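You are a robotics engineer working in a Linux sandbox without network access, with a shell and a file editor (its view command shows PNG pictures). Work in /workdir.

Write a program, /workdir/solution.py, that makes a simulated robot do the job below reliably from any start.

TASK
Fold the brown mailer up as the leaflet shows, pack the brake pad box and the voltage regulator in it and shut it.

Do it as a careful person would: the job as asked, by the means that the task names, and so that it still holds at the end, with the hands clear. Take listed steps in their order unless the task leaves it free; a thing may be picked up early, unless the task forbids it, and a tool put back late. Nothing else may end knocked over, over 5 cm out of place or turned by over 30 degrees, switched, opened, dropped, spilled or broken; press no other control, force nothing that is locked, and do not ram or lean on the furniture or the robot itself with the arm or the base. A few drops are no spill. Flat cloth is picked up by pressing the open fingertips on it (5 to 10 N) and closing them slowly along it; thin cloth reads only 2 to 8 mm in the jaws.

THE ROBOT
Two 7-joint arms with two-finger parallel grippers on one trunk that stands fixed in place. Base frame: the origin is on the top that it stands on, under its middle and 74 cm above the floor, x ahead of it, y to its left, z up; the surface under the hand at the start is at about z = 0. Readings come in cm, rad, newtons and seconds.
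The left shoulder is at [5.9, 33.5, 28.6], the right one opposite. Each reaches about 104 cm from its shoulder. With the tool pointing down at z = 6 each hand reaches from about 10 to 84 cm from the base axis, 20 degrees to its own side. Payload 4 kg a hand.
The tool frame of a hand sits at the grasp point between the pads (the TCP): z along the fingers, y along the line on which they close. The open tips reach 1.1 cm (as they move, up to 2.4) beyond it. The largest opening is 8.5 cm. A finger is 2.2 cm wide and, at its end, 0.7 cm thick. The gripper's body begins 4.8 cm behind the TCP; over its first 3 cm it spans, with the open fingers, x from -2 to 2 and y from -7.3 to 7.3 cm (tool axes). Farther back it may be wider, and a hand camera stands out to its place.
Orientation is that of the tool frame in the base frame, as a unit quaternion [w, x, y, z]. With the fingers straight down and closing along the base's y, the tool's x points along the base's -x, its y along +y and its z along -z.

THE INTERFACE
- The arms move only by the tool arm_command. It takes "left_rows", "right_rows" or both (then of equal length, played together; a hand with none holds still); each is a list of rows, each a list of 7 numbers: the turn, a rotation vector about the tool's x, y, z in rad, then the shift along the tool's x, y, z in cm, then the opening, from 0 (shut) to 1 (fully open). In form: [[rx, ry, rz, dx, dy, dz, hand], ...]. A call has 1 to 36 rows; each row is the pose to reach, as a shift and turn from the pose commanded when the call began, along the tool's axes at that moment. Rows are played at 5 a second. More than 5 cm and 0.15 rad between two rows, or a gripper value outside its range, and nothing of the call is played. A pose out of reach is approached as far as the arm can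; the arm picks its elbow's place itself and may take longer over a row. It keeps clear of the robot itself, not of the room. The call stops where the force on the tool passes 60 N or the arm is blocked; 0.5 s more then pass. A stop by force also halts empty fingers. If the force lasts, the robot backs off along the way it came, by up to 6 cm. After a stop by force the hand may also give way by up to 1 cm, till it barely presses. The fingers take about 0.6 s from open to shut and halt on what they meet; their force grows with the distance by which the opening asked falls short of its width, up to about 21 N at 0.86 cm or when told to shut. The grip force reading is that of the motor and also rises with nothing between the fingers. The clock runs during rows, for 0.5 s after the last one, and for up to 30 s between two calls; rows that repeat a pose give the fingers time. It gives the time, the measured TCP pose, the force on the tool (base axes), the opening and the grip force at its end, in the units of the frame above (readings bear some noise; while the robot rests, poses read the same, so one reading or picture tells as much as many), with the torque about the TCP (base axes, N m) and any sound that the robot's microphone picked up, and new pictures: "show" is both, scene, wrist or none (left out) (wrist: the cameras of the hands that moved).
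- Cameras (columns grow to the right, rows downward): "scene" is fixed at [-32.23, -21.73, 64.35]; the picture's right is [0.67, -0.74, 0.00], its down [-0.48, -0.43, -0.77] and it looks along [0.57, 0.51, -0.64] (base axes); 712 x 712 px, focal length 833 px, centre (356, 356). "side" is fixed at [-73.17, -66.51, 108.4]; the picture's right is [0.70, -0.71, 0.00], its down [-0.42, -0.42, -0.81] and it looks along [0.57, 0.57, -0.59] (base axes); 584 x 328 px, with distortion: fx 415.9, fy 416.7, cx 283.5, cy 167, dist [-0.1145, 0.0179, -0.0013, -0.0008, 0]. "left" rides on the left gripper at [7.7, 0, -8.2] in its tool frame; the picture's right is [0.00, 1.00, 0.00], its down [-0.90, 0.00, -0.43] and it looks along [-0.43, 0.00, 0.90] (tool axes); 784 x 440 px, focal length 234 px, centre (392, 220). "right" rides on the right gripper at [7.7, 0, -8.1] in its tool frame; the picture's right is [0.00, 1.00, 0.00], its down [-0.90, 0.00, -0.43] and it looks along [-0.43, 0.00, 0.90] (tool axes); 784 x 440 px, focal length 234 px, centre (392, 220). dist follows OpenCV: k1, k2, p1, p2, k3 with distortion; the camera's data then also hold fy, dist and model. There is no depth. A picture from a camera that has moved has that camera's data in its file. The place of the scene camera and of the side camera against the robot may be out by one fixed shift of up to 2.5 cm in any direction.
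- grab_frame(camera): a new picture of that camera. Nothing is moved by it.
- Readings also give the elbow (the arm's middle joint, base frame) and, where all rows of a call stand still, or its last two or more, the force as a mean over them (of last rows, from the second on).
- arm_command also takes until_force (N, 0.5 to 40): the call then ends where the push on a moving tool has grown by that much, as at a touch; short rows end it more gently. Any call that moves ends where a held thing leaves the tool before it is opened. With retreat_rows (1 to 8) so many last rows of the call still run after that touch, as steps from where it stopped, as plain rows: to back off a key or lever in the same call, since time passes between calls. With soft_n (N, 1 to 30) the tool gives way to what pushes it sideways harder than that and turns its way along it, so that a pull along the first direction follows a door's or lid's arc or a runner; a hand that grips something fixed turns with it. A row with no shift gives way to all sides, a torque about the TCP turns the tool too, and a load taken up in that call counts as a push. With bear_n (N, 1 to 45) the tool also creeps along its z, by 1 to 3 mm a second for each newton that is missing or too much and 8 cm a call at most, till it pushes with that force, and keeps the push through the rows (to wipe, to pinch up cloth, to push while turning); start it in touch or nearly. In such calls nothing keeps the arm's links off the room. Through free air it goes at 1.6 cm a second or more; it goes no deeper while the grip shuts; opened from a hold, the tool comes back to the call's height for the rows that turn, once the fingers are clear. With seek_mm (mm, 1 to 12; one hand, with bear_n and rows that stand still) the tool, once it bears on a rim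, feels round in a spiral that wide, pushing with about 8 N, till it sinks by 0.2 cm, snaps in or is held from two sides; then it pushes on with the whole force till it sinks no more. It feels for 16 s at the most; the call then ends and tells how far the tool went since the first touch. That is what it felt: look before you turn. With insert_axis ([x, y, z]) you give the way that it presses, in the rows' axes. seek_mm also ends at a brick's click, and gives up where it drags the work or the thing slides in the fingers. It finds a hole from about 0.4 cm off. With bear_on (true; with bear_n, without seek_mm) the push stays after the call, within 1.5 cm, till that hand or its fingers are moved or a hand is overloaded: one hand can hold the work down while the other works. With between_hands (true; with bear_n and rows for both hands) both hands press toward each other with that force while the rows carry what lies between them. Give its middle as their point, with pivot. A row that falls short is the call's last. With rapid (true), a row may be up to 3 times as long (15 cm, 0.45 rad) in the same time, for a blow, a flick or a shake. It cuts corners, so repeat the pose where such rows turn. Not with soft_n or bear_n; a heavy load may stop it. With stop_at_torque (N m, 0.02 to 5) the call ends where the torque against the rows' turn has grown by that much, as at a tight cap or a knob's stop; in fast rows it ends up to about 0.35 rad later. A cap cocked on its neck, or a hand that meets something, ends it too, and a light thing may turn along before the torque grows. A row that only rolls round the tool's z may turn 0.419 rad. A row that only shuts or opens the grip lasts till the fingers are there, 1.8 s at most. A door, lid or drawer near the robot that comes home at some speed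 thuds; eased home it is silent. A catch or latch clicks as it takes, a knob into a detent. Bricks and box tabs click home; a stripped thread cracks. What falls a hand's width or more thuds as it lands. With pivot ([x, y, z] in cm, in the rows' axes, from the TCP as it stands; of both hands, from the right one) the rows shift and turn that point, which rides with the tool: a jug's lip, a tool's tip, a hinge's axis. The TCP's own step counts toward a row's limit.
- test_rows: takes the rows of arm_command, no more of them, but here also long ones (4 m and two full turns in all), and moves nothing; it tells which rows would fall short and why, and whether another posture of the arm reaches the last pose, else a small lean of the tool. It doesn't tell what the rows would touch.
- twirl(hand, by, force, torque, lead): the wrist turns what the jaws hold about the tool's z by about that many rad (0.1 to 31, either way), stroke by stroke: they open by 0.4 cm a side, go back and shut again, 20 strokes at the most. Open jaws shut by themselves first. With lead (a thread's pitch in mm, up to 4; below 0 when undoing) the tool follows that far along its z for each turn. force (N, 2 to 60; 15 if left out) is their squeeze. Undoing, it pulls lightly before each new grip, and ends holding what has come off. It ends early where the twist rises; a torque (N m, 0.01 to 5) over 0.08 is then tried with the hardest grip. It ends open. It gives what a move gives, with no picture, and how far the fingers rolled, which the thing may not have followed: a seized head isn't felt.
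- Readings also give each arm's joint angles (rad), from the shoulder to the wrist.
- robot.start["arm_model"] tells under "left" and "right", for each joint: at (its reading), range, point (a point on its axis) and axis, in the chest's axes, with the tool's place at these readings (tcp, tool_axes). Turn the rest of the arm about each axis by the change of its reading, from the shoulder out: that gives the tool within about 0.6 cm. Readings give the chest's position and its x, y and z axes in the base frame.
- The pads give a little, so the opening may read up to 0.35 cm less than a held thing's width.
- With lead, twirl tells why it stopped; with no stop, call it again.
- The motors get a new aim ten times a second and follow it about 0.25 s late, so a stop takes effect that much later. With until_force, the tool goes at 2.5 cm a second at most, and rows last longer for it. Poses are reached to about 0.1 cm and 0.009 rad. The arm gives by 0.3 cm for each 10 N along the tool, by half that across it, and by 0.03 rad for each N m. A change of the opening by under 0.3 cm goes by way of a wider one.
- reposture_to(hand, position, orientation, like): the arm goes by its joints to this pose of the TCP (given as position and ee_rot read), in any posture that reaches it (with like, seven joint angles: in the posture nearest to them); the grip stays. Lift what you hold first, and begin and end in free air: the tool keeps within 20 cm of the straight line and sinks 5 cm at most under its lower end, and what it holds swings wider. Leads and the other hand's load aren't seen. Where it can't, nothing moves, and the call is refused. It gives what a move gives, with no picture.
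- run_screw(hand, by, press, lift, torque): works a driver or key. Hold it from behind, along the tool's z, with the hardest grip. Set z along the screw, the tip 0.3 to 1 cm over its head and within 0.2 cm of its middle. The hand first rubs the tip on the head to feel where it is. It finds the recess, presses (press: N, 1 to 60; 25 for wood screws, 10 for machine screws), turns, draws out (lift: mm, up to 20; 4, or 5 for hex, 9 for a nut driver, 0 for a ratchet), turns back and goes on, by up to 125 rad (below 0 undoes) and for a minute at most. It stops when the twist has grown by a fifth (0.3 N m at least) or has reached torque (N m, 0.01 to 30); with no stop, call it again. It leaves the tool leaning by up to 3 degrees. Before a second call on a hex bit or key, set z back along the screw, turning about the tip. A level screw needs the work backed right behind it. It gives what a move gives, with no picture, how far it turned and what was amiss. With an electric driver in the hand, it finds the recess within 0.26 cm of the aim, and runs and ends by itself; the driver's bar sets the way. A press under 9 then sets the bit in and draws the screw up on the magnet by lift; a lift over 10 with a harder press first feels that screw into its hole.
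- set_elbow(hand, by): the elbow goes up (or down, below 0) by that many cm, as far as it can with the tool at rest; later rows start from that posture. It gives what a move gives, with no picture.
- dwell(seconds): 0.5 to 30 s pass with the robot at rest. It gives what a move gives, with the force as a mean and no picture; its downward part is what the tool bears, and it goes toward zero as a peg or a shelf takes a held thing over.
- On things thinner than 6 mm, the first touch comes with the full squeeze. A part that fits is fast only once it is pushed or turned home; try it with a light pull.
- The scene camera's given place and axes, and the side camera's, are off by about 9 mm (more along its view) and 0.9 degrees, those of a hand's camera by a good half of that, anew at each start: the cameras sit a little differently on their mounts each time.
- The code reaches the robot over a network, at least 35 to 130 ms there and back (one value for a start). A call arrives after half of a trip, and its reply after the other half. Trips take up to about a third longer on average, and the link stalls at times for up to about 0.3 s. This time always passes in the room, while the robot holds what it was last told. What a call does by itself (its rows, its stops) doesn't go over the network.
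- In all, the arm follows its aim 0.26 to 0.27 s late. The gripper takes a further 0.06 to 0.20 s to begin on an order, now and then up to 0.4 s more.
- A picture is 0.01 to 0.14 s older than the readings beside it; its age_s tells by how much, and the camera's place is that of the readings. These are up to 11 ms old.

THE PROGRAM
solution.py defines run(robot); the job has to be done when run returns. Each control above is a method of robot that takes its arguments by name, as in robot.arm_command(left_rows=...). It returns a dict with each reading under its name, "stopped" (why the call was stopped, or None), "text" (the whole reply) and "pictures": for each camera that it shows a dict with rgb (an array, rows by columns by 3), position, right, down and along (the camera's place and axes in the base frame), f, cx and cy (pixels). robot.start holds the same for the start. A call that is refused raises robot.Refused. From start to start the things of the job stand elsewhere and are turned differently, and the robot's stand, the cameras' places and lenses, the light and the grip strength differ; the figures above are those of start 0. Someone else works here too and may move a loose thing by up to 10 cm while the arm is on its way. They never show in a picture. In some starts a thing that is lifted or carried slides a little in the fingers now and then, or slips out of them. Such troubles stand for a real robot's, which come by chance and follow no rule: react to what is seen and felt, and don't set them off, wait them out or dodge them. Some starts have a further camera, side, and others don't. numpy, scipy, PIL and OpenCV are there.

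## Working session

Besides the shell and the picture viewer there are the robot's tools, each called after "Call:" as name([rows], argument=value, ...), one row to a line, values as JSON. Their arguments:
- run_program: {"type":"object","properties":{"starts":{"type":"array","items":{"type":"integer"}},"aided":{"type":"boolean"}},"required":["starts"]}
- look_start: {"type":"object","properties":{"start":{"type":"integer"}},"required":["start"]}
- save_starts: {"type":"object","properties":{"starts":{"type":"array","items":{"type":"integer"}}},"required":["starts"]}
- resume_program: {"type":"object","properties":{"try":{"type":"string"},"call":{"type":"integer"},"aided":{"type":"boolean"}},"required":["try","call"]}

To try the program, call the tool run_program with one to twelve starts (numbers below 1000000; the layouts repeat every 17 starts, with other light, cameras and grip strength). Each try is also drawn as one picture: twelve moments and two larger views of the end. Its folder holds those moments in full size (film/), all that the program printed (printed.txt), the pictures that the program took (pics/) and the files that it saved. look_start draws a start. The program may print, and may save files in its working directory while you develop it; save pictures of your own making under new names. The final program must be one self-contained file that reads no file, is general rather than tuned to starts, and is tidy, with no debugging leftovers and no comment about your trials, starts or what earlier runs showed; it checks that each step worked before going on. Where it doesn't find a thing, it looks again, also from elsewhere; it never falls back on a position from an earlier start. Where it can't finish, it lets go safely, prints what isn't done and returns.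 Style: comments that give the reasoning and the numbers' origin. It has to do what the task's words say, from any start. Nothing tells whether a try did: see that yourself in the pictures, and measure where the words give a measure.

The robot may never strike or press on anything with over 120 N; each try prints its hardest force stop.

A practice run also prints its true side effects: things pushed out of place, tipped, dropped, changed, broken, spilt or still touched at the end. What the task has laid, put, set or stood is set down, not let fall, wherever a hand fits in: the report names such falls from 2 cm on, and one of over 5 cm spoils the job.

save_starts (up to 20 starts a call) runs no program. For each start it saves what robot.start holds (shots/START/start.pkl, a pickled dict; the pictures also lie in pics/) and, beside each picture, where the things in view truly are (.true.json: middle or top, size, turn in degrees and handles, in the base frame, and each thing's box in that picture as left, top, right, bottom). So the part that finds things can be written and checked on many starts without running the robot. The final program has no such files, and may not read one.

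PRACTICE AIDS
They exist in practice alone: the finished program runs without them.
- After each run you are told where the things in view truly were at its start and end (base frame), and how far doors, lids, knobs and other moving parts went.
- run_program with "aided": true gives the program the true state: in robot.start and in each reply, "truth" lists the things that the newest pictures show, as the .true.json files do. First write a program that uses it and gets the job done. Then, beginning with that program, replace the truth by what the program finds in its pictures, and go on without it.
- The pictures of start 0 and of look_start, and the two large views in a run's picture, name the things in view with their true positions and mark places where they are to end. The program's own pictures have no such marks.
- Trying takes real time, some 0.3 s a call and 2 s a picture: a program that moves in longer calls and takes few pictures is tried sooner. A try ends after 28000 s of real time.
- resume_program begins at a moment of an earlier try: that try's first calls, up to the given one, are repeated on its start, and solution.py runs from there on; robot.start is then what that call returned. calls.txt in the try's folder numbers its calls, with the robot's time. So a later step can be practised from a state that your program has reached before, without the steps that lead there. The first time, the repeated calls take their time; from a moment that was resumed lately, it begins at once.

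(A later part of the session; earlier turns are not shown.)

```bash
cd /workdir/dev; cat paths.py places.py
```

```text
# ---------------------------------------------------------------------------------------------------------------
# Poses and paths of the hands, in the mailer's frame. They follow from the cut pattern and the fingers' size.
# A crease springs back by about 40 degrees from a right angle and by about 90 from being doubled over, so
# whatever has to stand upright by itself is folded nearly flat first.

def way(angle):
    """The direction `angle` degrees up from the mailer's x."""
    return vec(cos(angle), 0, sin(angle))


def leaning_hold(x, lean=33, yaw=0):
    """Open fingertips on the flat card. The hand leans toward the robot, which leaves the lid to the other one."""
    return tip_at([x, 0, CARD + FINGER * sin(lean)], turn(EZ, yaw) @ turn(EY, -lean) @ down(-EX), OPEN)


def lifting_hold(lean, dodge):
    """On the floor while the back wall rises. With `dodge` (0 or 1) the hand keeps off the left arm's foot."""
    return leaning_hold(-1 - 2.5 * dodge, lean, 55 * dodge).moved(-3 * dodge * EY)


# The right hand's holds on the flat lid: from behind, or from its own side where the blank lies far to the left.
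LID_HOLDS = [leaning_hold(14.5), leaning_hold(12.5, 33, 90).moved(-4 * EY)]
# Holds on the floor, each on the hand's own half, as (pose, N). Two tips far apart also keep the mailer from turning.
FLOOR_HOLD = {"left": (tip_at([2.3, 7.5, CARD], down(-EX), OPEN), 40),
              "right": (tip_at([1.5, -7.5, CARD], down(-EX), OPEN), 30)}
# Once the left side wall stands, the left hand reaches over it with shut fingers.
INNER_HOLD = (tip_at([-0.2, 4.8, CARD + 0.2], turn(EY, 4) @ turn(EX, -10) @ down(EY), 0), 35)


@dataclass
class Flap:
    """A flap that lies flat on the table. No finger gets under it, so one pushes on its cut edge and lifts it
    by friction. A slope is the fingers' angle to the table, measured from the flap's outward direction."""
    name: str
    hinge: np.ndarray   # the point of the crease at which the finger works
    out: np.ndarray     # from the crease to the edge
    length: float
    camera: np.ndarray  # the side of the hand on which its camera has room
    gap: float
    slope: float
    push: float         # N on the edge; the crease resists with about a third of it
    sense: int = 1      # which corner of the finger leads
    detour: float = 0   # how far to the left of the edge the hand comes down

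    def way(self, angle):
        return cos(angle) * self.out + sin(angle) * EZ

    def touch(self, angle, r, slope, depth=0.0, roll=0, yaw=0, gap=None):
        """The outer pad, or the side of the shut fingers, on the flap `r` from its crease, the tip `depth` beyond."""
        gap, axis = self.gap if gap is None else gap, np.cross(self.out, EZ)
        point = self.hinge + r * self.way(angle) + MID * self.way(angle - 90) - depth * self.way(max(angle, slope))
        Q = turn(axis, slope - 90) @ turn(EZ, self.sense * yaw) @ turn(self.out, self.sense * roll)
        aside = -self.sense * (FINGER if gap else 0.7) * axis
        return tip_at(point + aside, Q @ down(self.camera), gap, Q @ ((gap / 2 or -FINGER) * self.out + aside))

    def edge(self, height, beyond, slope=None, depth=0.0, roll=0, yaw=8):
        """At the edge when that is `height` up. The finger is yawed so that one corner bites."""
        return self.touch(np.degrees(height / self.length), self.length + beyond, slope or self.slope, depth, roll, yaw)

    def hover(self):
        return self.edge(0, 0.9).moved(vec(0, self.detour, 8))


TUCK_FLAP = Flap("tuck", vec(HALF_X + WALL + LID, 0, MID), EX, TUCK, -EY, gap=5, slope=84, push=9)
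FRONT_FLAP = Flap("front wall", vec(-HALF_X, -2.2, MID), -EX, WALL, -EX, gap=0, slope=89, push=11, detour=-6)
SIDE_FLAPS = {hand: Flap(f"{hand} outer wall", vec(2.5, side * HALF_Y, MID), side * EY, SIDE_FLAP, -side * EY,
                         gap=0, slope=90, push=8.5, sense=side) for hand, side in SIDE.items()}


def tuck_from_above(flap, back, lid, slope, pull=0.0):
    """Pinching the middle of the tuck flap, with back wall, lid and tuck flap at these angles to the table."""
    crease = flap.hinge - (WALL + LID) * EX + WALL * way(back) + (LID + pull) * way(lid)
    return tip_at(crease + 2.75 * way(slope), turn(EY, 90 - slope) @ down(flap.camera), 0)


def presser(back, dodge):
    """Shut tips on the outside of the back wall near its top, leaning away from the hand that holds the lid."""
    clear, roll = MID + FINGER * abs(cos(back - 66)), 21 * dodge
    R = turn(EX, roll) @ turn(EY, 24) @ down(EX)
    return tip_at(vec(HALF_X, -2, MID + 0.7 * sin(roll)) + 5.4 * way(back) + clear * way(back - 90), R, 0)


def front_sweep(flap):
    """Pushes the front wall over till it lies on the floor."""
    return [flap.touch(a, WALL - 0.1, np.interp(a, (60, 150), (86, 64)), 1.0) for a in range(40, 181, 10)]


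# Doubles a small flap over onto its wall, as (inner tip, outer tip, place along the wall), from the crease.
SQUEEZE = [(3.0, 3.0, 0.4), (2.6, -1.5, 0.4), (2.6, -1.5, -0.8), (2.4, -0.5, -2), (2.0, -0.3, -3.3), (1.0, -0.2, -3.5)]


def ear_paths(side, end, rest):
    """Sweep an ear inward from its angle `rest`, squeeze it onto its wall, and leave. `end`: back 1, front -1."""
    # The hand comes low from the side; at the right front ear that is too near its shoulder, so it comes steeply.
    slope = 78 if side < 0 and end < 0 else 30
    out, inward = side * EY, -end * EX
    R = turn(side * EX, slope - 90) @ down(-out)
    hinge = vec(end * (HALF_X + MID), side * EAR_Y, 1.8)
    thick = FINGER * sin(slope)

    def from_side(a, y, roll=0):
        return tip_at(hinge + a * inward + y * out, turn(R[:, 2], side * end * roll) @ R, 0)

    def from_above(angle):
        point = hinge + turn(EZ, side * end * angle) @ (3.9 * out - thick * inward)
        return tip_at(point, turn(EZ, side * end * (max(angle, -25) - 90)) @ R, 0)

    def jaws(a, b, y):
        return tip_at(hinge + (a + b) / 2 * inward + (y + thick) * out + thick * EZ * np.clip(-y, 0, 1), R, a - b)

    if slope < 45:
        first = from_side(4.67 * sin(rest) - 2.1, 2.6, 45)
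        sweep = [first.back(4), first] + [from_side(*a) for a in ((-1.2, 3.5, 20), (0.6, 3.6), (2, 3), (3, 2))]
    else:
        first = from_above(rest - 20)
        sweep = [first.moved(6 * EZ), first] + [from_above(a) for a in range(-20, 81, 20)]
    squeeze = [jaws(*a) for a in SQUEEZE + 4 * [(0.4, 0.4, -3.5)]]
    leave = [jaws(*a) for a in 4 * [(1.1, -0.3, -3.5)] + [(2.6, 0.1, -2.8), (3, 0.1, -0.5), (3, 0, 2)]]
    return sweep, squeeze, leave + [leave[-1].back(6)]


def astride(side, inner, outer, shut=False):
    """The fingertips at (y, z) inside and outside a side wall; if `shut`, both at the inner point."""
    a, b = (vec(1, side * y, z) for y, z in (inner, outer))
    tilt = np.degrees(np.arctan2(inner[1] - outer[1], outer[0] - inner[0]))
    R = turn(EY, 4 * (side > 0)) @ turn(side * EX, -tilt) @ down(-EX)
    return tip_at(a, R, 0) if shut else tip_at((a + b) / 2, R, np.linalg.norm(a - b))


# The outer finger backs the outer wall (y = 8.8) while the inner one wraps the rest round its top (z = 6.3).
ROLL = [((7.7, 10.3), (11.9, 6.8)), ((6.1, 9.4), (10.3, 5.9)), ((5.1, 8), (9.3, 5)), ((4.8, 6.8), (9.1, 4.8)),
        ((5, 4.9), (9.05, 3.8)), ((5.4, 3), (9.1, 2.3)), ((6, 1.7), (9.1, 1.3)), ((6.8, 1.3), (9.1, 1.2))]
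# The same for a wall that has been rolled and has sprung half open.
ROLL_AGAIN = [((9.8, 10.4), (15.2, 4)), ((7.2, 10), (12, 4.4)), ((5.1, 8.5), (9.3, 5))] + ROLL[3:]


def rising_path(flap):
    """Pushes a side flap upright, while the hand spins a quarter turn so that it can open across the wall."""
    side, path = flap.sense, []
    for angle, depth, spin in ((15, 1.4, 0), (35, 1.6, 0), (50, 1.6, 0), (60, 1.6, 0), (70, 1.8, 30), (80, 1.8, 60),
                               (90, 1.8, 90)):
        a = flap.touch(angle, SIDE_FLAP - 0.1, 50, depth)
        path.append(Pose(a.p - spin / 90 * 1.5 * EX, turn(a.R[:, 2], side * spin) @ a.R, 0))
    return path + [astride(side, *a, shut=True) for a in ROLL[:2]]


def wall_grip(y):
    """Pinching the standing front wall, to slide the mailer by it."""
    return tip_at([-HALF_X, y, 3.5], down(-EY), 0)


def item_grip(gap, flip=0, lean=0):
    """Across an item's width, in its own frame, with the tips 0.6 cm over the table."""
    R = turn(EZ, flip) @ turn(EY, lean) @ down(-EX)
    return tip_at([0, 0, 0.6 + 0.5 * abs(sin(lean))], R, 4.5).moved(gap=gap)


def packing_pose(side, width):
    """Sets an item on one half of the floor. The gripper is nearly as wide as the mailer, so it leans to the middle.
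    The items lie just a leaning finger apart, as the lid's wings come down 6.5 cm from the middle."""
    grip, tilt = item_grip(0), turn(side * EX, 21)
    inner_edge = vec(0.3, 0.7 if side > 0 else -1.3, CARD + 0.05)
    return Pose(inner_edge + tilt @ (grip.p + side * width / 2 * EY), tilt @ grip.R, 0)


def lid_point(lid, u, back=88):
    """The point `u` up the lid; the angles are those to the table."""
    return vec(HALF_X, 0, MID) + WALL * way(back) + u * way(lid)


def tuck_from_side(side, lid=80, tuck=0, back=88, gap=0):
    """Pinching the tuck flap by its side edge; `tuck` is its angle to the lid."""
    along = way(lid + tuck)
    R = np.column_stack([along, np.cross(-side * EY, along), -side * EY])
    return tip_at(lid_point(lid, LID, back) + 4.0 * along + side * 4.4 * EY, R, 0).moved(gap=gap)


def wing_paths(side, lid=80):
    """Sweep, squeeze and leave a wing of the lid, like an ear."""
    out, up = side * EY, way(lid)
    R = np.column_stack([up, np.cross(-out, up), -out])

    def jaws(a, b, y):
        return tip_at(lid_point(lid, 5.8) + (a + b) / 2 * way(lid + 90) + (WING_Y + y) * out, R, a - b)

    sweep = [jaws(a, a, y) for a, y in ((-1.8, 8), (-1.8, 4.2), (0.6, 4.1), (2, 3.5), (3, 2.2))]
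    squeeze = [jaws(*a) for a in SQUEEZE + 4 * [(0.3, 0.3, -3.5)]]
    leave = [jaws(*a) for a in 4 * [(1.1, -0.3, -3.5)] + [(4.5, -0.4, -3.0), (5.6, -0.4, -0.5), (5.6, -0.4, 3)]]
    return sweep, squeeze, leave


def lid_work(side):
    """The poses in which a hand folds its wing and holds the tuck flap. The left one also bends the flap."""
    angles = [(80, 0), (100, 45), (120, 92)] if side > 0 else [(80, 0)]
    return sum(wing_paths(side), []) + [tuck_from_side(side, *a) for a in angles]


def fork(lid, a, angle, gap, clear=0.0):
    """The rear fingertip on the lid, `a` from the tuck's crease; the front one `angle` below the lid's plane."""
    rear = lid_point(lid, LID - a, 91) + (MID + clear) * way(lid - 90)
    return tip_at(rear + gap / 2 * way(lid + angle), turn(EY, 180 - lid - angle) @ down(-EY), gap)


# One hand shuts the lid: its rear finger drives the lid while its front finger keeps the tuck flap bent. Once
# the flap's end is behind the front wall, near 155 degrees, the front finger rises over that wall.
FORK_WIDE = fork(122, 5.5, 37, OPEN, 0.9)
LID_TOP = fork(180, 1.8, 0, 0)
CLOSING = ([fork(lid, 5.8, 43, 5.85) for lid in (124, 130, 140, 147, 151, 155)]
           + [fork(159, 5.8, 36, 5.85), fork(163, 5.8, 25, 6.1), fork(167, 5.8, 14, 7), fork(172, 5.8, 5, 7.8),
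              fork(179, 5.8, -4, 7.8), fork(179, 5.8, -4, 7.8, 2.5)]
           + [LID_TOP.moved(height * EZ) for height in (3, 3, 0.3)])
# Meanwhile the other hand's fingers stand behind the back wall, or the mailer would slide away.
PROP = [tip_at([HALF_X + MID + FINGER + x, y, z], turn(EZ, -12) @ turn(EX, -50) @ down(-EX), 0)
        for x, y, z in ((1.8, 12, 7), (1.8, 0.5, 3), (0, 0.5, 3))]


# ---------------------------------------------------------------------------------------------------------------
# Choosing where on the table to work.

Choice = namedtuple("Choice", "cost place index")


@dataclass
class Stage:
    """A part of the job that is done at one place: the outlines that lie on the table, and the hands' widest poses."""
    outlines: list
    left: list = ()
    right: list = ()
    drawback: float = 0  # against another way of doing it, in cm of detour


def lying(*raised):
    """The outlines of the panels but for those with one of these words in their names."""
    return [panel.corners for name, panel in PANELS.items() if not any(word in name for word in raised)]


def oblong(start, end, half_width):
    return np.array([(start, -half_width, 0), (end, -half_width, 0), (end, half_width, 0), (start, half_width, 0)])


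CATCHING = [Stage(lying(), [TUCK_FLAP.edge(0, 3)], [hold, hold.lifted()], 4 * k) for k, hold in enumerate(LID_HOLDS)]
ITEM = oblong(-4.3, 4.3, 2.4)
BACK_UP = lying("tuck", "lid", "wing", "back")
BOX = [oblong(-HALF_X - CARD, HALF_X + CARD, HALF_Y + CARD)]
FRONT = Stage(BACK_UP, [FLOOR_HOLD["left"][0]], 
              [FRONT_FLAP.edge(0, 1, yaw=0), FRONT_FLAP.hover().lifted(), wall_grip(-5.5).lifted()])
SHUTTING = Stage(BOX, lid_work(1)[::4],
                 [tuck_from_side(-1, 62, gap=5.5).back(8), tuck_from_side(-1).back(8),
                  *lid_work(-1)[::4], FORK_WIDE.lifted(), *CLOSING[5::9]])


def lifting_stage(dodge):
    return Stage(lying("tuck"), [tuck_from_above(TUCK_FLAP, *a) for a in ((0, 0, 70), (74, 74, 100))],
                 [lifting_hold(20, dodge)])


def doubling_stage(dodge):
    """While no hand holds its floor, the blank creeps up to 3.5 cm toward the robot."""
    return Stage(BACK_UP + [outline - 3.5 * EX for outline in BACK_UP],
                 [tuck_from_above(TUCK_FLAP, *a, 104 - 10 * dodge) for a in ((132, 132), (162, 111))],
                 [lifting_hold(33, dodge), presser(128, dodge), presser(184, dodge)], 16 * dodge)


def side_stage(hand, poses):
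    work = {hand: poses, OTHER[hand]: [FLOOR_HOLD[OTHER[hand]][0]]}
    return Stage(lying("tuck", "lid", "wing", "back", "front"), work["left"] + [INNER_HOLD[0]],
                 work["right"] + [wall_grip(-5.5).lifted()])


def ear_stage(hand):
    return side_stage(hand, [pose for end in (1, -1) for pose in ear_paths(SIDE[hand], end, -29)[0][:3]])


def rolling_stage(hand):
    flap = SIDE_FLAPS[hand]
    return side_stage(hand, [flap.edge(0, 1), flap.edge(2, 0, 50, roll=20, yaw=0), *rising_path(flap)[::3],
                             *(astride(SIDE[hand], *a) for a in ROLL[3::4])])


def packing_stage(hand, side, width):
    pose = packing_pose(side, width)
    return Stage(BOX, **{hand: [pose, pose.moved(14 * EZ)]}, drawback=25 * (hand == "left"))


def waiting_stage(hands):
    """An item lies there with room for the open fingers on both sides."""
    return Stage([oblong(-5, 5, 3.3)], **{hand: [item_grip(OPEN), item_grip(OPEN).lifted(14)] for hand in hands})


def shortfall(margin, needed, wanted):
    """What a lack of margin costs, in cm of detour."""
    return 20 * np.maximum(0, needed - margin) + 4 * np.maximum(0, wanted - margin)


class Site:
    """The surroundings: a map of what lies on the table, and the room that the hands have above it."""
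    CELL, VOXEL = 0.25, 2.0
    CORNER = vec(-16, -60, 0)

    def __init__(self, views, stands, own, arms):
        """`own` has the outlines of the job's own things, which don't count as clutter."""
        self.arms = arms
        xs, ys = (self.CORNER[0], 74), (self.CORNER[1], 100)
        self.taken = clutter(views, grid(xs, ys, self.CELL, CARD))
        self.taken = self.taken * (1 - self.paint(own, 1.5))
        # The floor is grey too, so the table is trusted no farther to the left than things are seen to lie on it.
        self.beyond = oblong(*xs, 20) + (np.vstack(own)[:, 1].max() + 21) * EY
        points = np.stack([grid(xs, ys, self.VOXEL, z) for z in np.arange(0, 60, self.VOXEL)], 2)
        # The robot stops its hands about 2 cm short of its own body.
        self.room = np.min([np.linalg.norm(points - ball[:3], axis=-1) - ball[3] - 2 for ball in TRUNK], 0)
        for stand in stands:
            # A stand-up card is 42 cm wide, 19 deep and 27 high, and leans back by 28 degrees.
            x, y, z = np.moveaxis(stand.local(points), -1, 0)
            self.room = np.minimum(self.room, np.max([z * sin(28) - (x - 1) * cos(28), abs(y) - 22, z - 27], 0))
            self.taken = np.maximum(self.taken, self.paint([stand(oblong(0, 20, 21))], 0.5))

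    def paint(self, outlines, border=0, about=None):
        """The outlines, widened by `border`, as a map of the table or of so many cells `about` the origin."""
        image = np.zeros((2 * about + 1,) * 2 if about else self.taken.shape, np.float32)
        for outline in outlines:
            cells = outline / self.CELL + (about or -self.CORNER / self.CELL)
            cells = [np.int32(np.round(cells[:, 1::-1]))]
            cv2.fillPoly(image, cells, 1)
            cv2.polylines(image, cells, True, 1, int(2 * border / self.CELL))
        return image

    def clearance(self, poses, shifts=np.zeros((1, 3))):
        """The least room, for each of the shifts, between a hand at these poses and what stands around."""
        balls = np.vstack([hand_balls(pose) for pose in poses])
        cells = (balls[:, :3] + shifts[:, None] - self.CORNER) / self.VOXEL
        return (ndimage.map_coordinates(self.room, cells.T, order=1, mode="nearest").T - balls[:, 3]).min(1)

    def item_spot(self, wish, hands, beside, track=(), swing=0):
        """The best place for an item. Clutter would be under the fingers; a flap on its track would only nudge it."""
        taken = 3 * (self.taken + self.paint([*beside, self.beyond], 1)) + 0.3 * self.paint(track)
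        return self.best_place(wish, [waiting_stage(hands)], taken + 0.2 * self.paint(track, 2), 12, swing)

    def best_place(self, wish, stages, taken=None, span=30, swing=70):
        """The place nearest to `wish`, within `span` cm sideways and `swing` degrees, where one of the stages lies
        on bare table, within reach and with room for the hands. Gives it with its cost and that stage's index."""
        moves = grid((max(-span, round(5 - wish.x)), 40 - wish.x), (-span, span + 1), 1, 0).reshape(-1, 3)
        spots, taken = wish.o + moves, self.taken if taken is None else taken
        best = Choice(np.inf, wish, 0)
        for (index, stage), angle in product(enumerate(stages), sorted(range(-swing, swing + 1, 5), key=abs)):
            turned = Place(0, 0, wish.yaw + angle)
            shape = sum(self.paint(turned(stage.outlines), border, 120) for border in (0, 0.75))
            covered = sample(mean_under(taken, shape), (spots - self.CORNER)[:, 1::-1] / self.CELL) * self.CELL ** 2
            # In cm of detour, moving at all counts 16, a degree 0.4, and a square cm of clutter 5, or twice that
            # if it lies under the outline itself.
            cost = np.linalg.norm(moves, axis=1) + 16 * (moves.any(1) | (angle != 0)) + 0.4 * abs(angle)
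            cost += 5 * covered + stage.drawback
            for hand in HANDS:
                cost += 2 * shortfall(self.arms[hand].reach(turned(getattr(stage, hand)), spots), 0.7, 1.5)
            hopeful = cost < min(best.cost, cost.min() + 60)
            if hopeful.any():
                room = self.clearance(turned([*stage.left, *stage.right]), spots[hopeful])
                cost = cost[hopeful] + shortfall(room, 0, 1.5)
                if cost.min() < best.cost:
                    best = Choice(cost.min(), Place(*spots[hopeful][cost.argmin(), :2], turned.yaw), index)
        return best
```

```bash
cd /workdir/dev; sed -n 1,380p steps.py
```

```text
# ---------------------------------------------------------------------------------------------------------------
# The job.

TRIES = 4
# A shut lid is at 90 degrees; one whose tuck flap has missed the mailer springs back to about 50.
SHUT = 72
# The angles to which the creases spring back. The ears are bent outward as they scrape past the side flaps.
BACK_STANDING = {"back wall": 82, "lid": -19, "tuck": 4, "left back ear": -29, "right back ear": -29}
FRONT_STANDING = {"front wall": 90, "left front ear": -40, "right front ear": -40}
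SIDE_CREASES, SIDE_SPRUNG = ("outer wall", "wall top", "inner wall"), (52, 45, 60)
# The angles within which they lie if the hand loses the lid while raising it.
HALF_BENT = {"back wall": (0, 100), "lid": (-25, 45), "tuck": (-10, 70)}


@dataclass
class Item:
    name: str
    width: float
    matcher: object
    side: int            # its half of the mailer
    place: Place = None  # where it was last seen
    spot: Place = None   # where it waits while the mailer is folded
    hand: str = None     # the hand that packs it


class Job:
    def __init__(self, robot):
        self.bot = Robot(robot)
        self.items = [Item("brake pad box", 4.8, brake_box_match, 1), Item("voltage regulator", 4.4, regulator_match, -1)]
        self.site = None
        self.cameras = {}
        self.state = {}          # the mailer's x, y and yaw, and the angle of each crease
        self.places = {}         # where the mailer lies for each stage
        self.dodge = 0           # 1 where the back wall has to be folded right in front of the left arm
        self.holds = {}          # hand: the pose in which it holds the mailer down
        self.loads = {}          # hand: the way back to where it took up its item
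        self.clicks_before = {}  # hand: the count of clicks when it began its side wall

    @property
    def box(self):
        return Place(self.state["x"], self.state["y"], self.state["yaw"])

    def expect(self, place, angles=()):
        self.state.update(angles, x=place.x, y=place.y, yaw=place.yaw)

    # Looking and planning.

    def view(self, camera):
        picture = self.bot.io.grab_frame(camera=camera)["pictures"][camera]
        return View(picture, self.cameras[camera], np.vstack([TRUNK, *map(self.bot.balls, HANDS)]))

    def views_from(self, hand, stations):
        """Pictures from above, at stations given as (x, y, the camera's side)."""
        poses = [Pose([x, y, 20], down(side), OPEN) for x, y, side in stations]
        self.bot.travel(hand, poses)
        views = []
        for pose in poses:
            self.bot.move(hand, [pose, pose])
            views.append(self.view(hand))
        self.bot.park(hand)
        return views

    def overview(self):
        """The mailer from both sides and from the scene camera."""
        x, y = np.clip(self.box.x, 26, 32), self.box.y
        return (self.views_from("right", [(x - 4, min(y - 17, 22), -EY)])
                + self.views_from("left", [(x + 4, y + 17, EY)]) + [self.view("scene")])

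    def look(self, ranges=(), views=None):
        """Find the mailer anew. `ranges` has the creases that are in doubt, with their least and greatest angles."""
        ranges, views = dict(ranges), views or [self.view(camera) for camera in self.cameras]
        doubt = {**dict.fromkeys(CREASES, 3), **dict.fromkeys(ranges, 10), "x": 2, "y": 2, "yaw": 6}
        seen, quality = fit_outline(views, search_angles(views, self.state, ranges), doubt)
        if quality < 0.7:
            elsewhere = search_angles(views, search_place(views, self.state, (16, 16), 40), ranges)
            seen, quality = max((seen, quality), fit_outline(views, elsewhere, doubt), key=lambda fit: fit[1])
        require(quality > 0.3, "the mailer does not look as it should")
        self.state.update({k: seen[k] for k in ("x", "y", "yaw", *ranges)})

    def survey(self):
        """Find everything. The blank's known outline also tells how each camera sits on its mount."""
        for hand in HANDS:
            self.bot.park(hand, OPEN)
        self.cameras = {"scene": Camera(1.5, 0.02), "left": Camera(0.5, 0.01), "right": Camera(0.5, 0.01)}
        # The rough search keeps to the table before the robot, as the furniture around it is brown too.
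        flat = dict(dict.fromkeys(CREASES, 0.0), x=16, y=30, yaw=0)
        self.state = search_place([self.view(camera) for camera in self.cameras], flat, (14, 36), 60)
        y = self.state["y"]
        near = min(y, 25)
        right = self.views_from("right", [(22, near - 10, -EY), (22, near + 2, EY), (30, near - 28, -EX),
                                          (29, near - 54, -EX)])
        close = right + self.views_from("left", [(31, y + 18, -EX), (31, y + 6, -EY)])
        scene, doubt = self.view("scene"), {"x": 3, "y": 3, "yaw": 10}
        self.state = fit_outline(close, search_place(close, search_place(close, flat, (14, 36), 60), (3, 3), 8), doubt)[0]
        afar = fit_outline([scene], search_place([scene], self.state, (8, 8), 3), doubt)[0]
        scene.camera.error[:3] += scene.axes @ [self.state["x"] - afar["x"], self.state["y"] - afar["y"], 0]
        self.state, quality = fit_outline([scene] + close, self.state, doubt, self.cameras.values())
        require(quality > 0.6, "the flat mailer is not to be seen")
        for item in self.items:
            score, item.place = find_item(close, item.matcher, (28, y), 45)
            require(score > 0.36, f"the {item.name} is not to be seen")
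        stands = [place for score, place in (find_stand(close, y), find_stand(right[-1:], y - 72)) if score > 0.25]
        own = self.box(lying()) + [item.place(ITEM) for item in self.items]
        self.site = Site([scene] + close, stands, own, self.bot.arm)
        self.plan()

    def plan(self):
        """Choose the mailer's place for each stage, and for each item a spot off its track and a hand.

        The places wished for lie midway between the mast and the left arm's foot: close to the robot while the
        blank is long, and farther out once the left wrist has to work over it."""
        best_place = self.site.best_place
        _, place, self.dodge = best_place(Place(28.3, 17.5, 0), [doubling_stage(0), doubling_stage(1)])
        self.bot.rest = {hand: REST[hand] + (place.y - 17.5) * EY for hand in HANDS}
        self.places = {"lifting": best_place(Place(11, 17.5, 0), [lifting_stage(self.dodge)]).place, "doubling": place}
        for name, stage in (("front", FRONT), ("right ears", ear_stage("right")), ("left ears", ear_stage("left")),
                            ("left wall", rolling_stage("left")), ("right wall", rolling_stage("right"))):
            place = self.places[name] = best_place(place, [stage]).place
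        stops = [self.box, best_place(self.box, CATCHING).place, *self.places.values()]
        track = [outline for k, (a, b) in enumerate(pairwise(stops)) for share in np.linspace(0, 1, 6)
                 for outline in a.towards(b, share)(lying() if k < 2 else BACK_UP)]
        self.places["shutting"] = best_place(Place(24.5, 19, 0), [SHUTTING]).place
        # The item that is moved first goes farther, and keeps clear of where the other one still lies.
        for item, other, aside in zip(self.items, self.items[::-1], (39, 29)):
            wishes, plans = {"right": Place(place.x + 6, place.y - aside, 0), "left": item.place}, []
            for item.hand, wish in wishes.items():
                hands, beside = {item.hand, self.fetching_hand(item)}, (other.spot or other.place)(ITEM)
                spot = self.site.item_spot(wish, hands, [beside], track, 45)
                box = best_place(self.places["shutting"], [packing_stage(item.hand, item.side, item.width)])
                plans.append((spot.cost + box.cost, item.hand, spot.place, box.place))
            _, item.hand, item.spot, self.places[item.name] = min(plans)

    def choose(self, hand, routes):
        """The index of the first route that the arm follows well and freely, else of the best."""
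        merits = []
        for poses in routes:
            clear = min(0.15, (self.site.clearance(between(poses[0], poses))[0] - 0.6) / 10)
            merits.append(min(clear, self.bot.ways(hand, poses)[0][0]) if clear > -0.1 else clear - 1)
            if merits[-1] > 0.14:
                break
        return int(np.argmax(merits))

    # The two items.

    def fetching_hand(self, item):
        reaches = self.bot.arm[item.hand].reach([item.place(item_grip(OPEN)).lifted()])[0] > 0.5
        return item.hand if reaches else OTHER[item.hand]

    def spot_item(self, item, hand):
        """Find the item from the hand over it; where that fails, from higher up and from both sides."""
        last = item.place
        for shift in ((0, 0, 0), (0, 0, 11), (0, 8, 0), (0, -16, 0)):
            if any(shift):
                self.bot.move(hand, [self.bot.aim[hand].moved(vec(*shift))] * 3)
            score, place = find_item([self.view(hand)], item.matcher, last.o, 20 if any(shift) else 12)
            if score > (0.25 if np.linalg.norm(place.o - last.o) < 3 else 0.42):
                item.place = place
                return
        item.place = None
        raise Trouble(f"the {item.name} is not where it was")

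    def search_item(self, item):
        """Look over the whole table for an item that has been lost from sight."""
        middle = self.places["front"]
        y = middle.y
        views = (self.views_from("right", [(24, y - 36, -EY), (24, y - 19, -EY)])
                 + self.views_from("left", [(32, y + 19, EY), (31, y + 30, -EX)]))
        score, place = find_item(views, item.matcher, middle.o, 50)
        require(score > 0.42, f"the {item.name} is not to be seen")
        item.place = place

    def pick(self, item, hand, onward, leans):
        """Take the item so that it can be carried along one of the routes `onward(lean)`. Gives that route."""
        def route(grip, rest):
            low = item.place(grip)
            return [low.moved(9 * EZ, OPEN), low, low.lifted(rest[0].p[2]), *rest, rest[-1].lifted(14)]

        bot, blocked = self.bot, False
        for _ in range(6):
            options = [(item_grip(item.width + 1.8, flip, lean), rest) for lean in leans for flip in (0, 180)
                       for rest in onward(lean)]
            # A half turn is left out, as the wrist might take it either way round.
            options = [(grip, rest) for grip, rest in options if item.place(grip).R[:, 1] @ rest[0].R[:, 1] > -0.85]
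            grip, rest = options[self.choose(hand, [route(*option) for option in options])]
            bot.travel(hand, route(grip, rest))
            last = item.place
            self.spot_item(item, hand)
            if np.linalg.norm(item.place.o - last.o) > 2 or abs(sin(item.place.yaw - last.yaw)) > 0.25:
                blocked = False
                continue
            if blocked or self.site.clearance([item.place(grip)])[0] < 0.3:
                self.draw_out(item, hand)
                blocked = False
                continue
            low = item.place(Place(0, 0, 180 * (cos(item.place.yaw - last.yaw) < 0))(grip))
            bot.move(hand, [low.moved(7 * EZ)] * 3)
            bot.move(hand, low, 0.5, until_force=5)
            blocked = bot.aim[hand].p[2] > low.p[2] + 0.4
            if not blocked:
                bot.move(hand, [bot.aim[hand].moved(gap=0)] * 4, 1.5)
                if abs(bot.pose(hand).gap - item.width) < 0.4:
                    self.loads[hand] = [bot.aim[hand].lifted(rest[0].p[2]), bot.aim[hand]]
                    return rest
            self.let_go(hand, min(OPEN, item.width + 2.5))
        raise Trouble(f"the {item.name} could not be gripped")

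    def draw_out(self, item, hand):
        """With a fingertip on its top, draw an item away from what leaves the open hand no room."""
        view = self.view(hand)
        seen = [find_item([view], other.matcher, item.place.o, 8) for other in self.items if other is not item]
        beside = [place(ITEM) for score, place in seen if score > 0.42]
        free = self.site.item_spot(item.place, [hand], beside).place
        way_out = unit(free.towards(self.places["front"], 0.02).o - item.place.o)
        tops = [tip_at(item.place.o + ITEM_HEIGHT * EZ, down(turn(EZ, a) @ way_out), 0) for a in (0, 45, -45, 90, -90)]
        routes = [[top.moved(5 * EZ), top, top.moved(4.5 * way_out)] for top in tops]
        route = routes[self.choose(hand, routes)]
        self.bot.travel(hand, route)
        self.bear(hand, route[1], 8)
        self.drag(hand, route[2:], 8)
        item.place = Place(*route[2].p[:2], item.place.yaw)

    def set_down(self, hand, route):
        bot, goal = self.bot, route[-1]
        bot.move(hand, [bot.aim[hand].lifted(route[0].p[2]), *route[:-1], goal.moved(1.2 * EZ)], 2.5, holding=True)
        bot.move(hand, goal.moved(-0.9 * EZ), 0.2, until_force=4)
        require(abs(bot.aim[hand].p[2] - goal.p[2]) < 0.8, "the table is not felt under the load")
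        del self.loads[hand]
        self.let_go(hand, bot.pose(hand).gap + 2)

    def set_aside(self, item, height=3):
        """Bring an item to its spot, carrying it low in case it slips."""
        def onward(lean):
            goals = (item.spot(item_grip(0, flip, lean)) for flip in (0, 180))
            return [[goal.moved(height * EZ), goal] for goal in goals]

        if item.place is None:
            self.search_item(item)
        if item.place.distance(item.spot) < 1:
            return
        hand = self.fetching_hand(item)
        if hand == "left":
            self.bot.travel("right", [Pose(self.bot.rest["right"] + vec(-3, -25, 2), down(-EX), OPEN)])
        self.set_down(hand, self.pick(item, hand, onward, (0, 14, -14, 28, -28, 40)))
        item.place = item.spot
        self.bot.park("right")

    def pack(self, item):
        def onward(_):
            # The way in is from the side, past the open lid.
            return [self.box([inside.moved(vec(-1, 23 * SIDE[hand], 9)), inside.moved(9 * EZ), inside])]

        bot, hand, inside = self.bot, item.hand, packing_pose(item.side, item.width)
        self.release()
        if item.place is None:
            self.search_item(item)
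        if self.packed(item):
            return
        self.slide_to(self.places[item.name])
        if np.linalg.norm(item.place.o - item.spot.o) > 12:
            self.set_aside(item, 9)
        route = self.pick(item, hand, onward, [0])
        seat = self.seat(item, 0)
        bot.move(hand, [self.loads[hand][0], route[0]], 2.5, holding=True)
        self.loads[hand].insert(0, route[0])
        bot.move(hand, [route[1]] * 3, 2.5, holding=True)
        self.look()
        # Between the fingers an item is seen up to 1 cm off, so within that only a change tells of a slip.
        slip = self.seat(item, seat) - seat * (abs(seat) < 1)
        goal = self.box(inside.moved(-slip * EX))
        bot.move(hand, [goal.moved(8 * EZ)] * 3, holding=True)
        bot.move(hand, goal, 0.5, until_force=4, holding=True)
        require(bot.aim[hand].p[2] < goal.p[2] + ITEM_HEIGHT + 0.8, f"the {item.name} does not go in")
        goal = bot.aim[hand]
        loose = goal.moved(item.side * 0.4 * goal.R[:, 1], item.width + 1.2)
        del self.loads[hand]
        bot.move(hand, [goal.moved(gap=item.width - 0.5), loose, loose, loose, loose.back(9)], 1)
        item.place = Place(*self.box(vec(0.3, item.side * 3.2, 0))[:2], self.box.yaw)
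        bot.move(hand, [loose.back(12).moved(2 * EX, OPEN)] * 3)
        self.spot_item(item, hand)
        bot.park(hand)
        require(self.packed(item), f"the {item.name} is not in the mailer")

    def packed(self, item):
        return all(abs(self.box.local(item.place.o)[:2]) < [HALF_X - 1, HALF_Y - 1])

    def seat(self, item, otherwise):
        """How far the held item sits off the middle of the fingers, along its length."""
        view = self.view(item.hand).relative(self.bot.pose(item.hand), item_grip(0))
        score, place = find_item([view], item.matcher, (0, 0), 1)
        return place.x if score > 0.2 and abs(place.y) < 0.6 and abs(place.x) < 3 else otherwise

    # Holding and moving the mailer.

    def approach(self, hand, poses, ranges=()):
        """Go to the first of the poses, which are in the mailer's frame, and see that the mailer is still there."""
        for _ in range(3):
            before = self.box
            self.bot.travel(hand, before(poses))
            self.look(ranges)
            for other, pose in self.holds.items():
                require(self.box(pose).distance(self.bot.pose(other)) < 2.5, "the mailer has moved under the hand")
            if np.linalg.norm(self.box(poses[0]).p - before(poses[0]).p) < 2.5:
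                self.bot.move(hand, self.box(poses[0]))
                return
        raise Trouble("the mailer does not stay in its place")

    def bear(self, hand, pose, force):
        """Come down to the pose and keep pressing there."""
        bot = self.bot
        bot.move(hand, pose.moved(0.4 * EZ), 0.5, until_force=6)
        require(bot.aim[hand].p[2] < pose.p[2] + 1.2, "something is in the way of the hand")
        bot.move(hand, [pose.moved(0.3 * EZ)] * 8, bear_n=force, bear_on=True, insert_axis=(pose.R.T @ -EZ).tolist())
        require(np.linalg.norm(bot.force(hand)) > force / 2, "the hand finds nothing to press on")

    def hold(self, hand, pose, force, later=()):
        if hand not in self.holds or self.holds[hand].distance(pose) > 0:
            self.release()
            self.approach(hand, [pose.moved(8 * EZ), pose, *map(self.box.local, later)])
            self.holds[hand] = pose
            self.bear(hand, self.box(pose), force)

    def release(self):
        for hand in self.holds:
            self.bot.lift(hand, 2)
            self.bot.park(hand)
        self.holds = {}

    def drag(self, hand, path, force):
        """The pads grip better than the table, so what the hand presses on goes with it."""
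        self.bot.move(hand, path, 0.5, 0.03, bear_n=force, insert_axis=(path[0].R.T @ -EZ).tolist())
        self.bot.lift(hand, 2)
        self.bot.park(hand)

    def pinch(self, hand, pose):
        """Shut the fingers on one layer of card."""
        bot = self.bot
        bot.move(hand, [pose.moved(gap=bot.aim[hand].gap), pose.moved(gap=0.8)] + [pose.moved(gap=0)] * 3, 0.8)
        require(bot.pose(hand).gap > 0.4 * CARD, "the fingers have missed the card")

    def let_go(self, hand, gap=4.0, back=3):
        loose = self.bot.aim[hand].moved(gap=gap)
        self.bot.move(hand, [loose, loose, loose, loose.back(back)], 1.5)
        self.bot.park(hand)

    def drag_to(self, goal, pose):
        """Move the mailer, while it has no wall to take it by, with the right hand pressing at `pose`."""
        # The arm's give keeps it some 0.7 cm short of the aim.
        path = [self.box.towards(goal, t)(pose) for t in np.linspace(0, 1 + 0.7 / goal.distance(self.box), 8)]
        self.approach("right", [pose.moved(8 * EZ), *map(self.box.local, path)])
        self.bear("right", self.box(pose), 12)
        self.drag("right", path[1:], 12)
        self.expect(goal)
        self.look()

    def lay_out(self):
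        """Bring the flat blank to where both hands can get at its far end. Gives the hold that suits that place."""
        for _ in range(4):
            _, goal, k = self.site.best_place(self.box, CATCHING, swing=20)
            if goal.distance(self.box) < 0.5:
                return LID_HOLDS[k]
            self.drag_to(goal, LID_HOLDS[k])
        raise Trouble("the blank does not come clear of the leaflet")

    def slide_to(self, goal):
        """Bring the mailer to a place by its front wall, held as near its middle as the right hand reaches."""
        grip = wall_grip(np.clip(28 - max(goal.y, self.box.y), -5.5, -2.3))
        for _ in range(4):
            off = goal.local(self.box.o)
            if -0.6 < off[0] < 1 and abs(off[1]) < 1.2 and abs(self.box.yaw - goal.yaw) < 4:
                return
            self.release()
            self.approach("right", [grip.moved(5 * EZ, 4.5), grip, self.box.local(goal(grip))])
            self.pinch("right", self.box(grip))
            self.bot.move("right", goal(grip), 1.0, 0.06)
            self.expect(goal)
            self.let_go("right")
            self.look()
        raise Trouble("the mailer does not come to its place")
```

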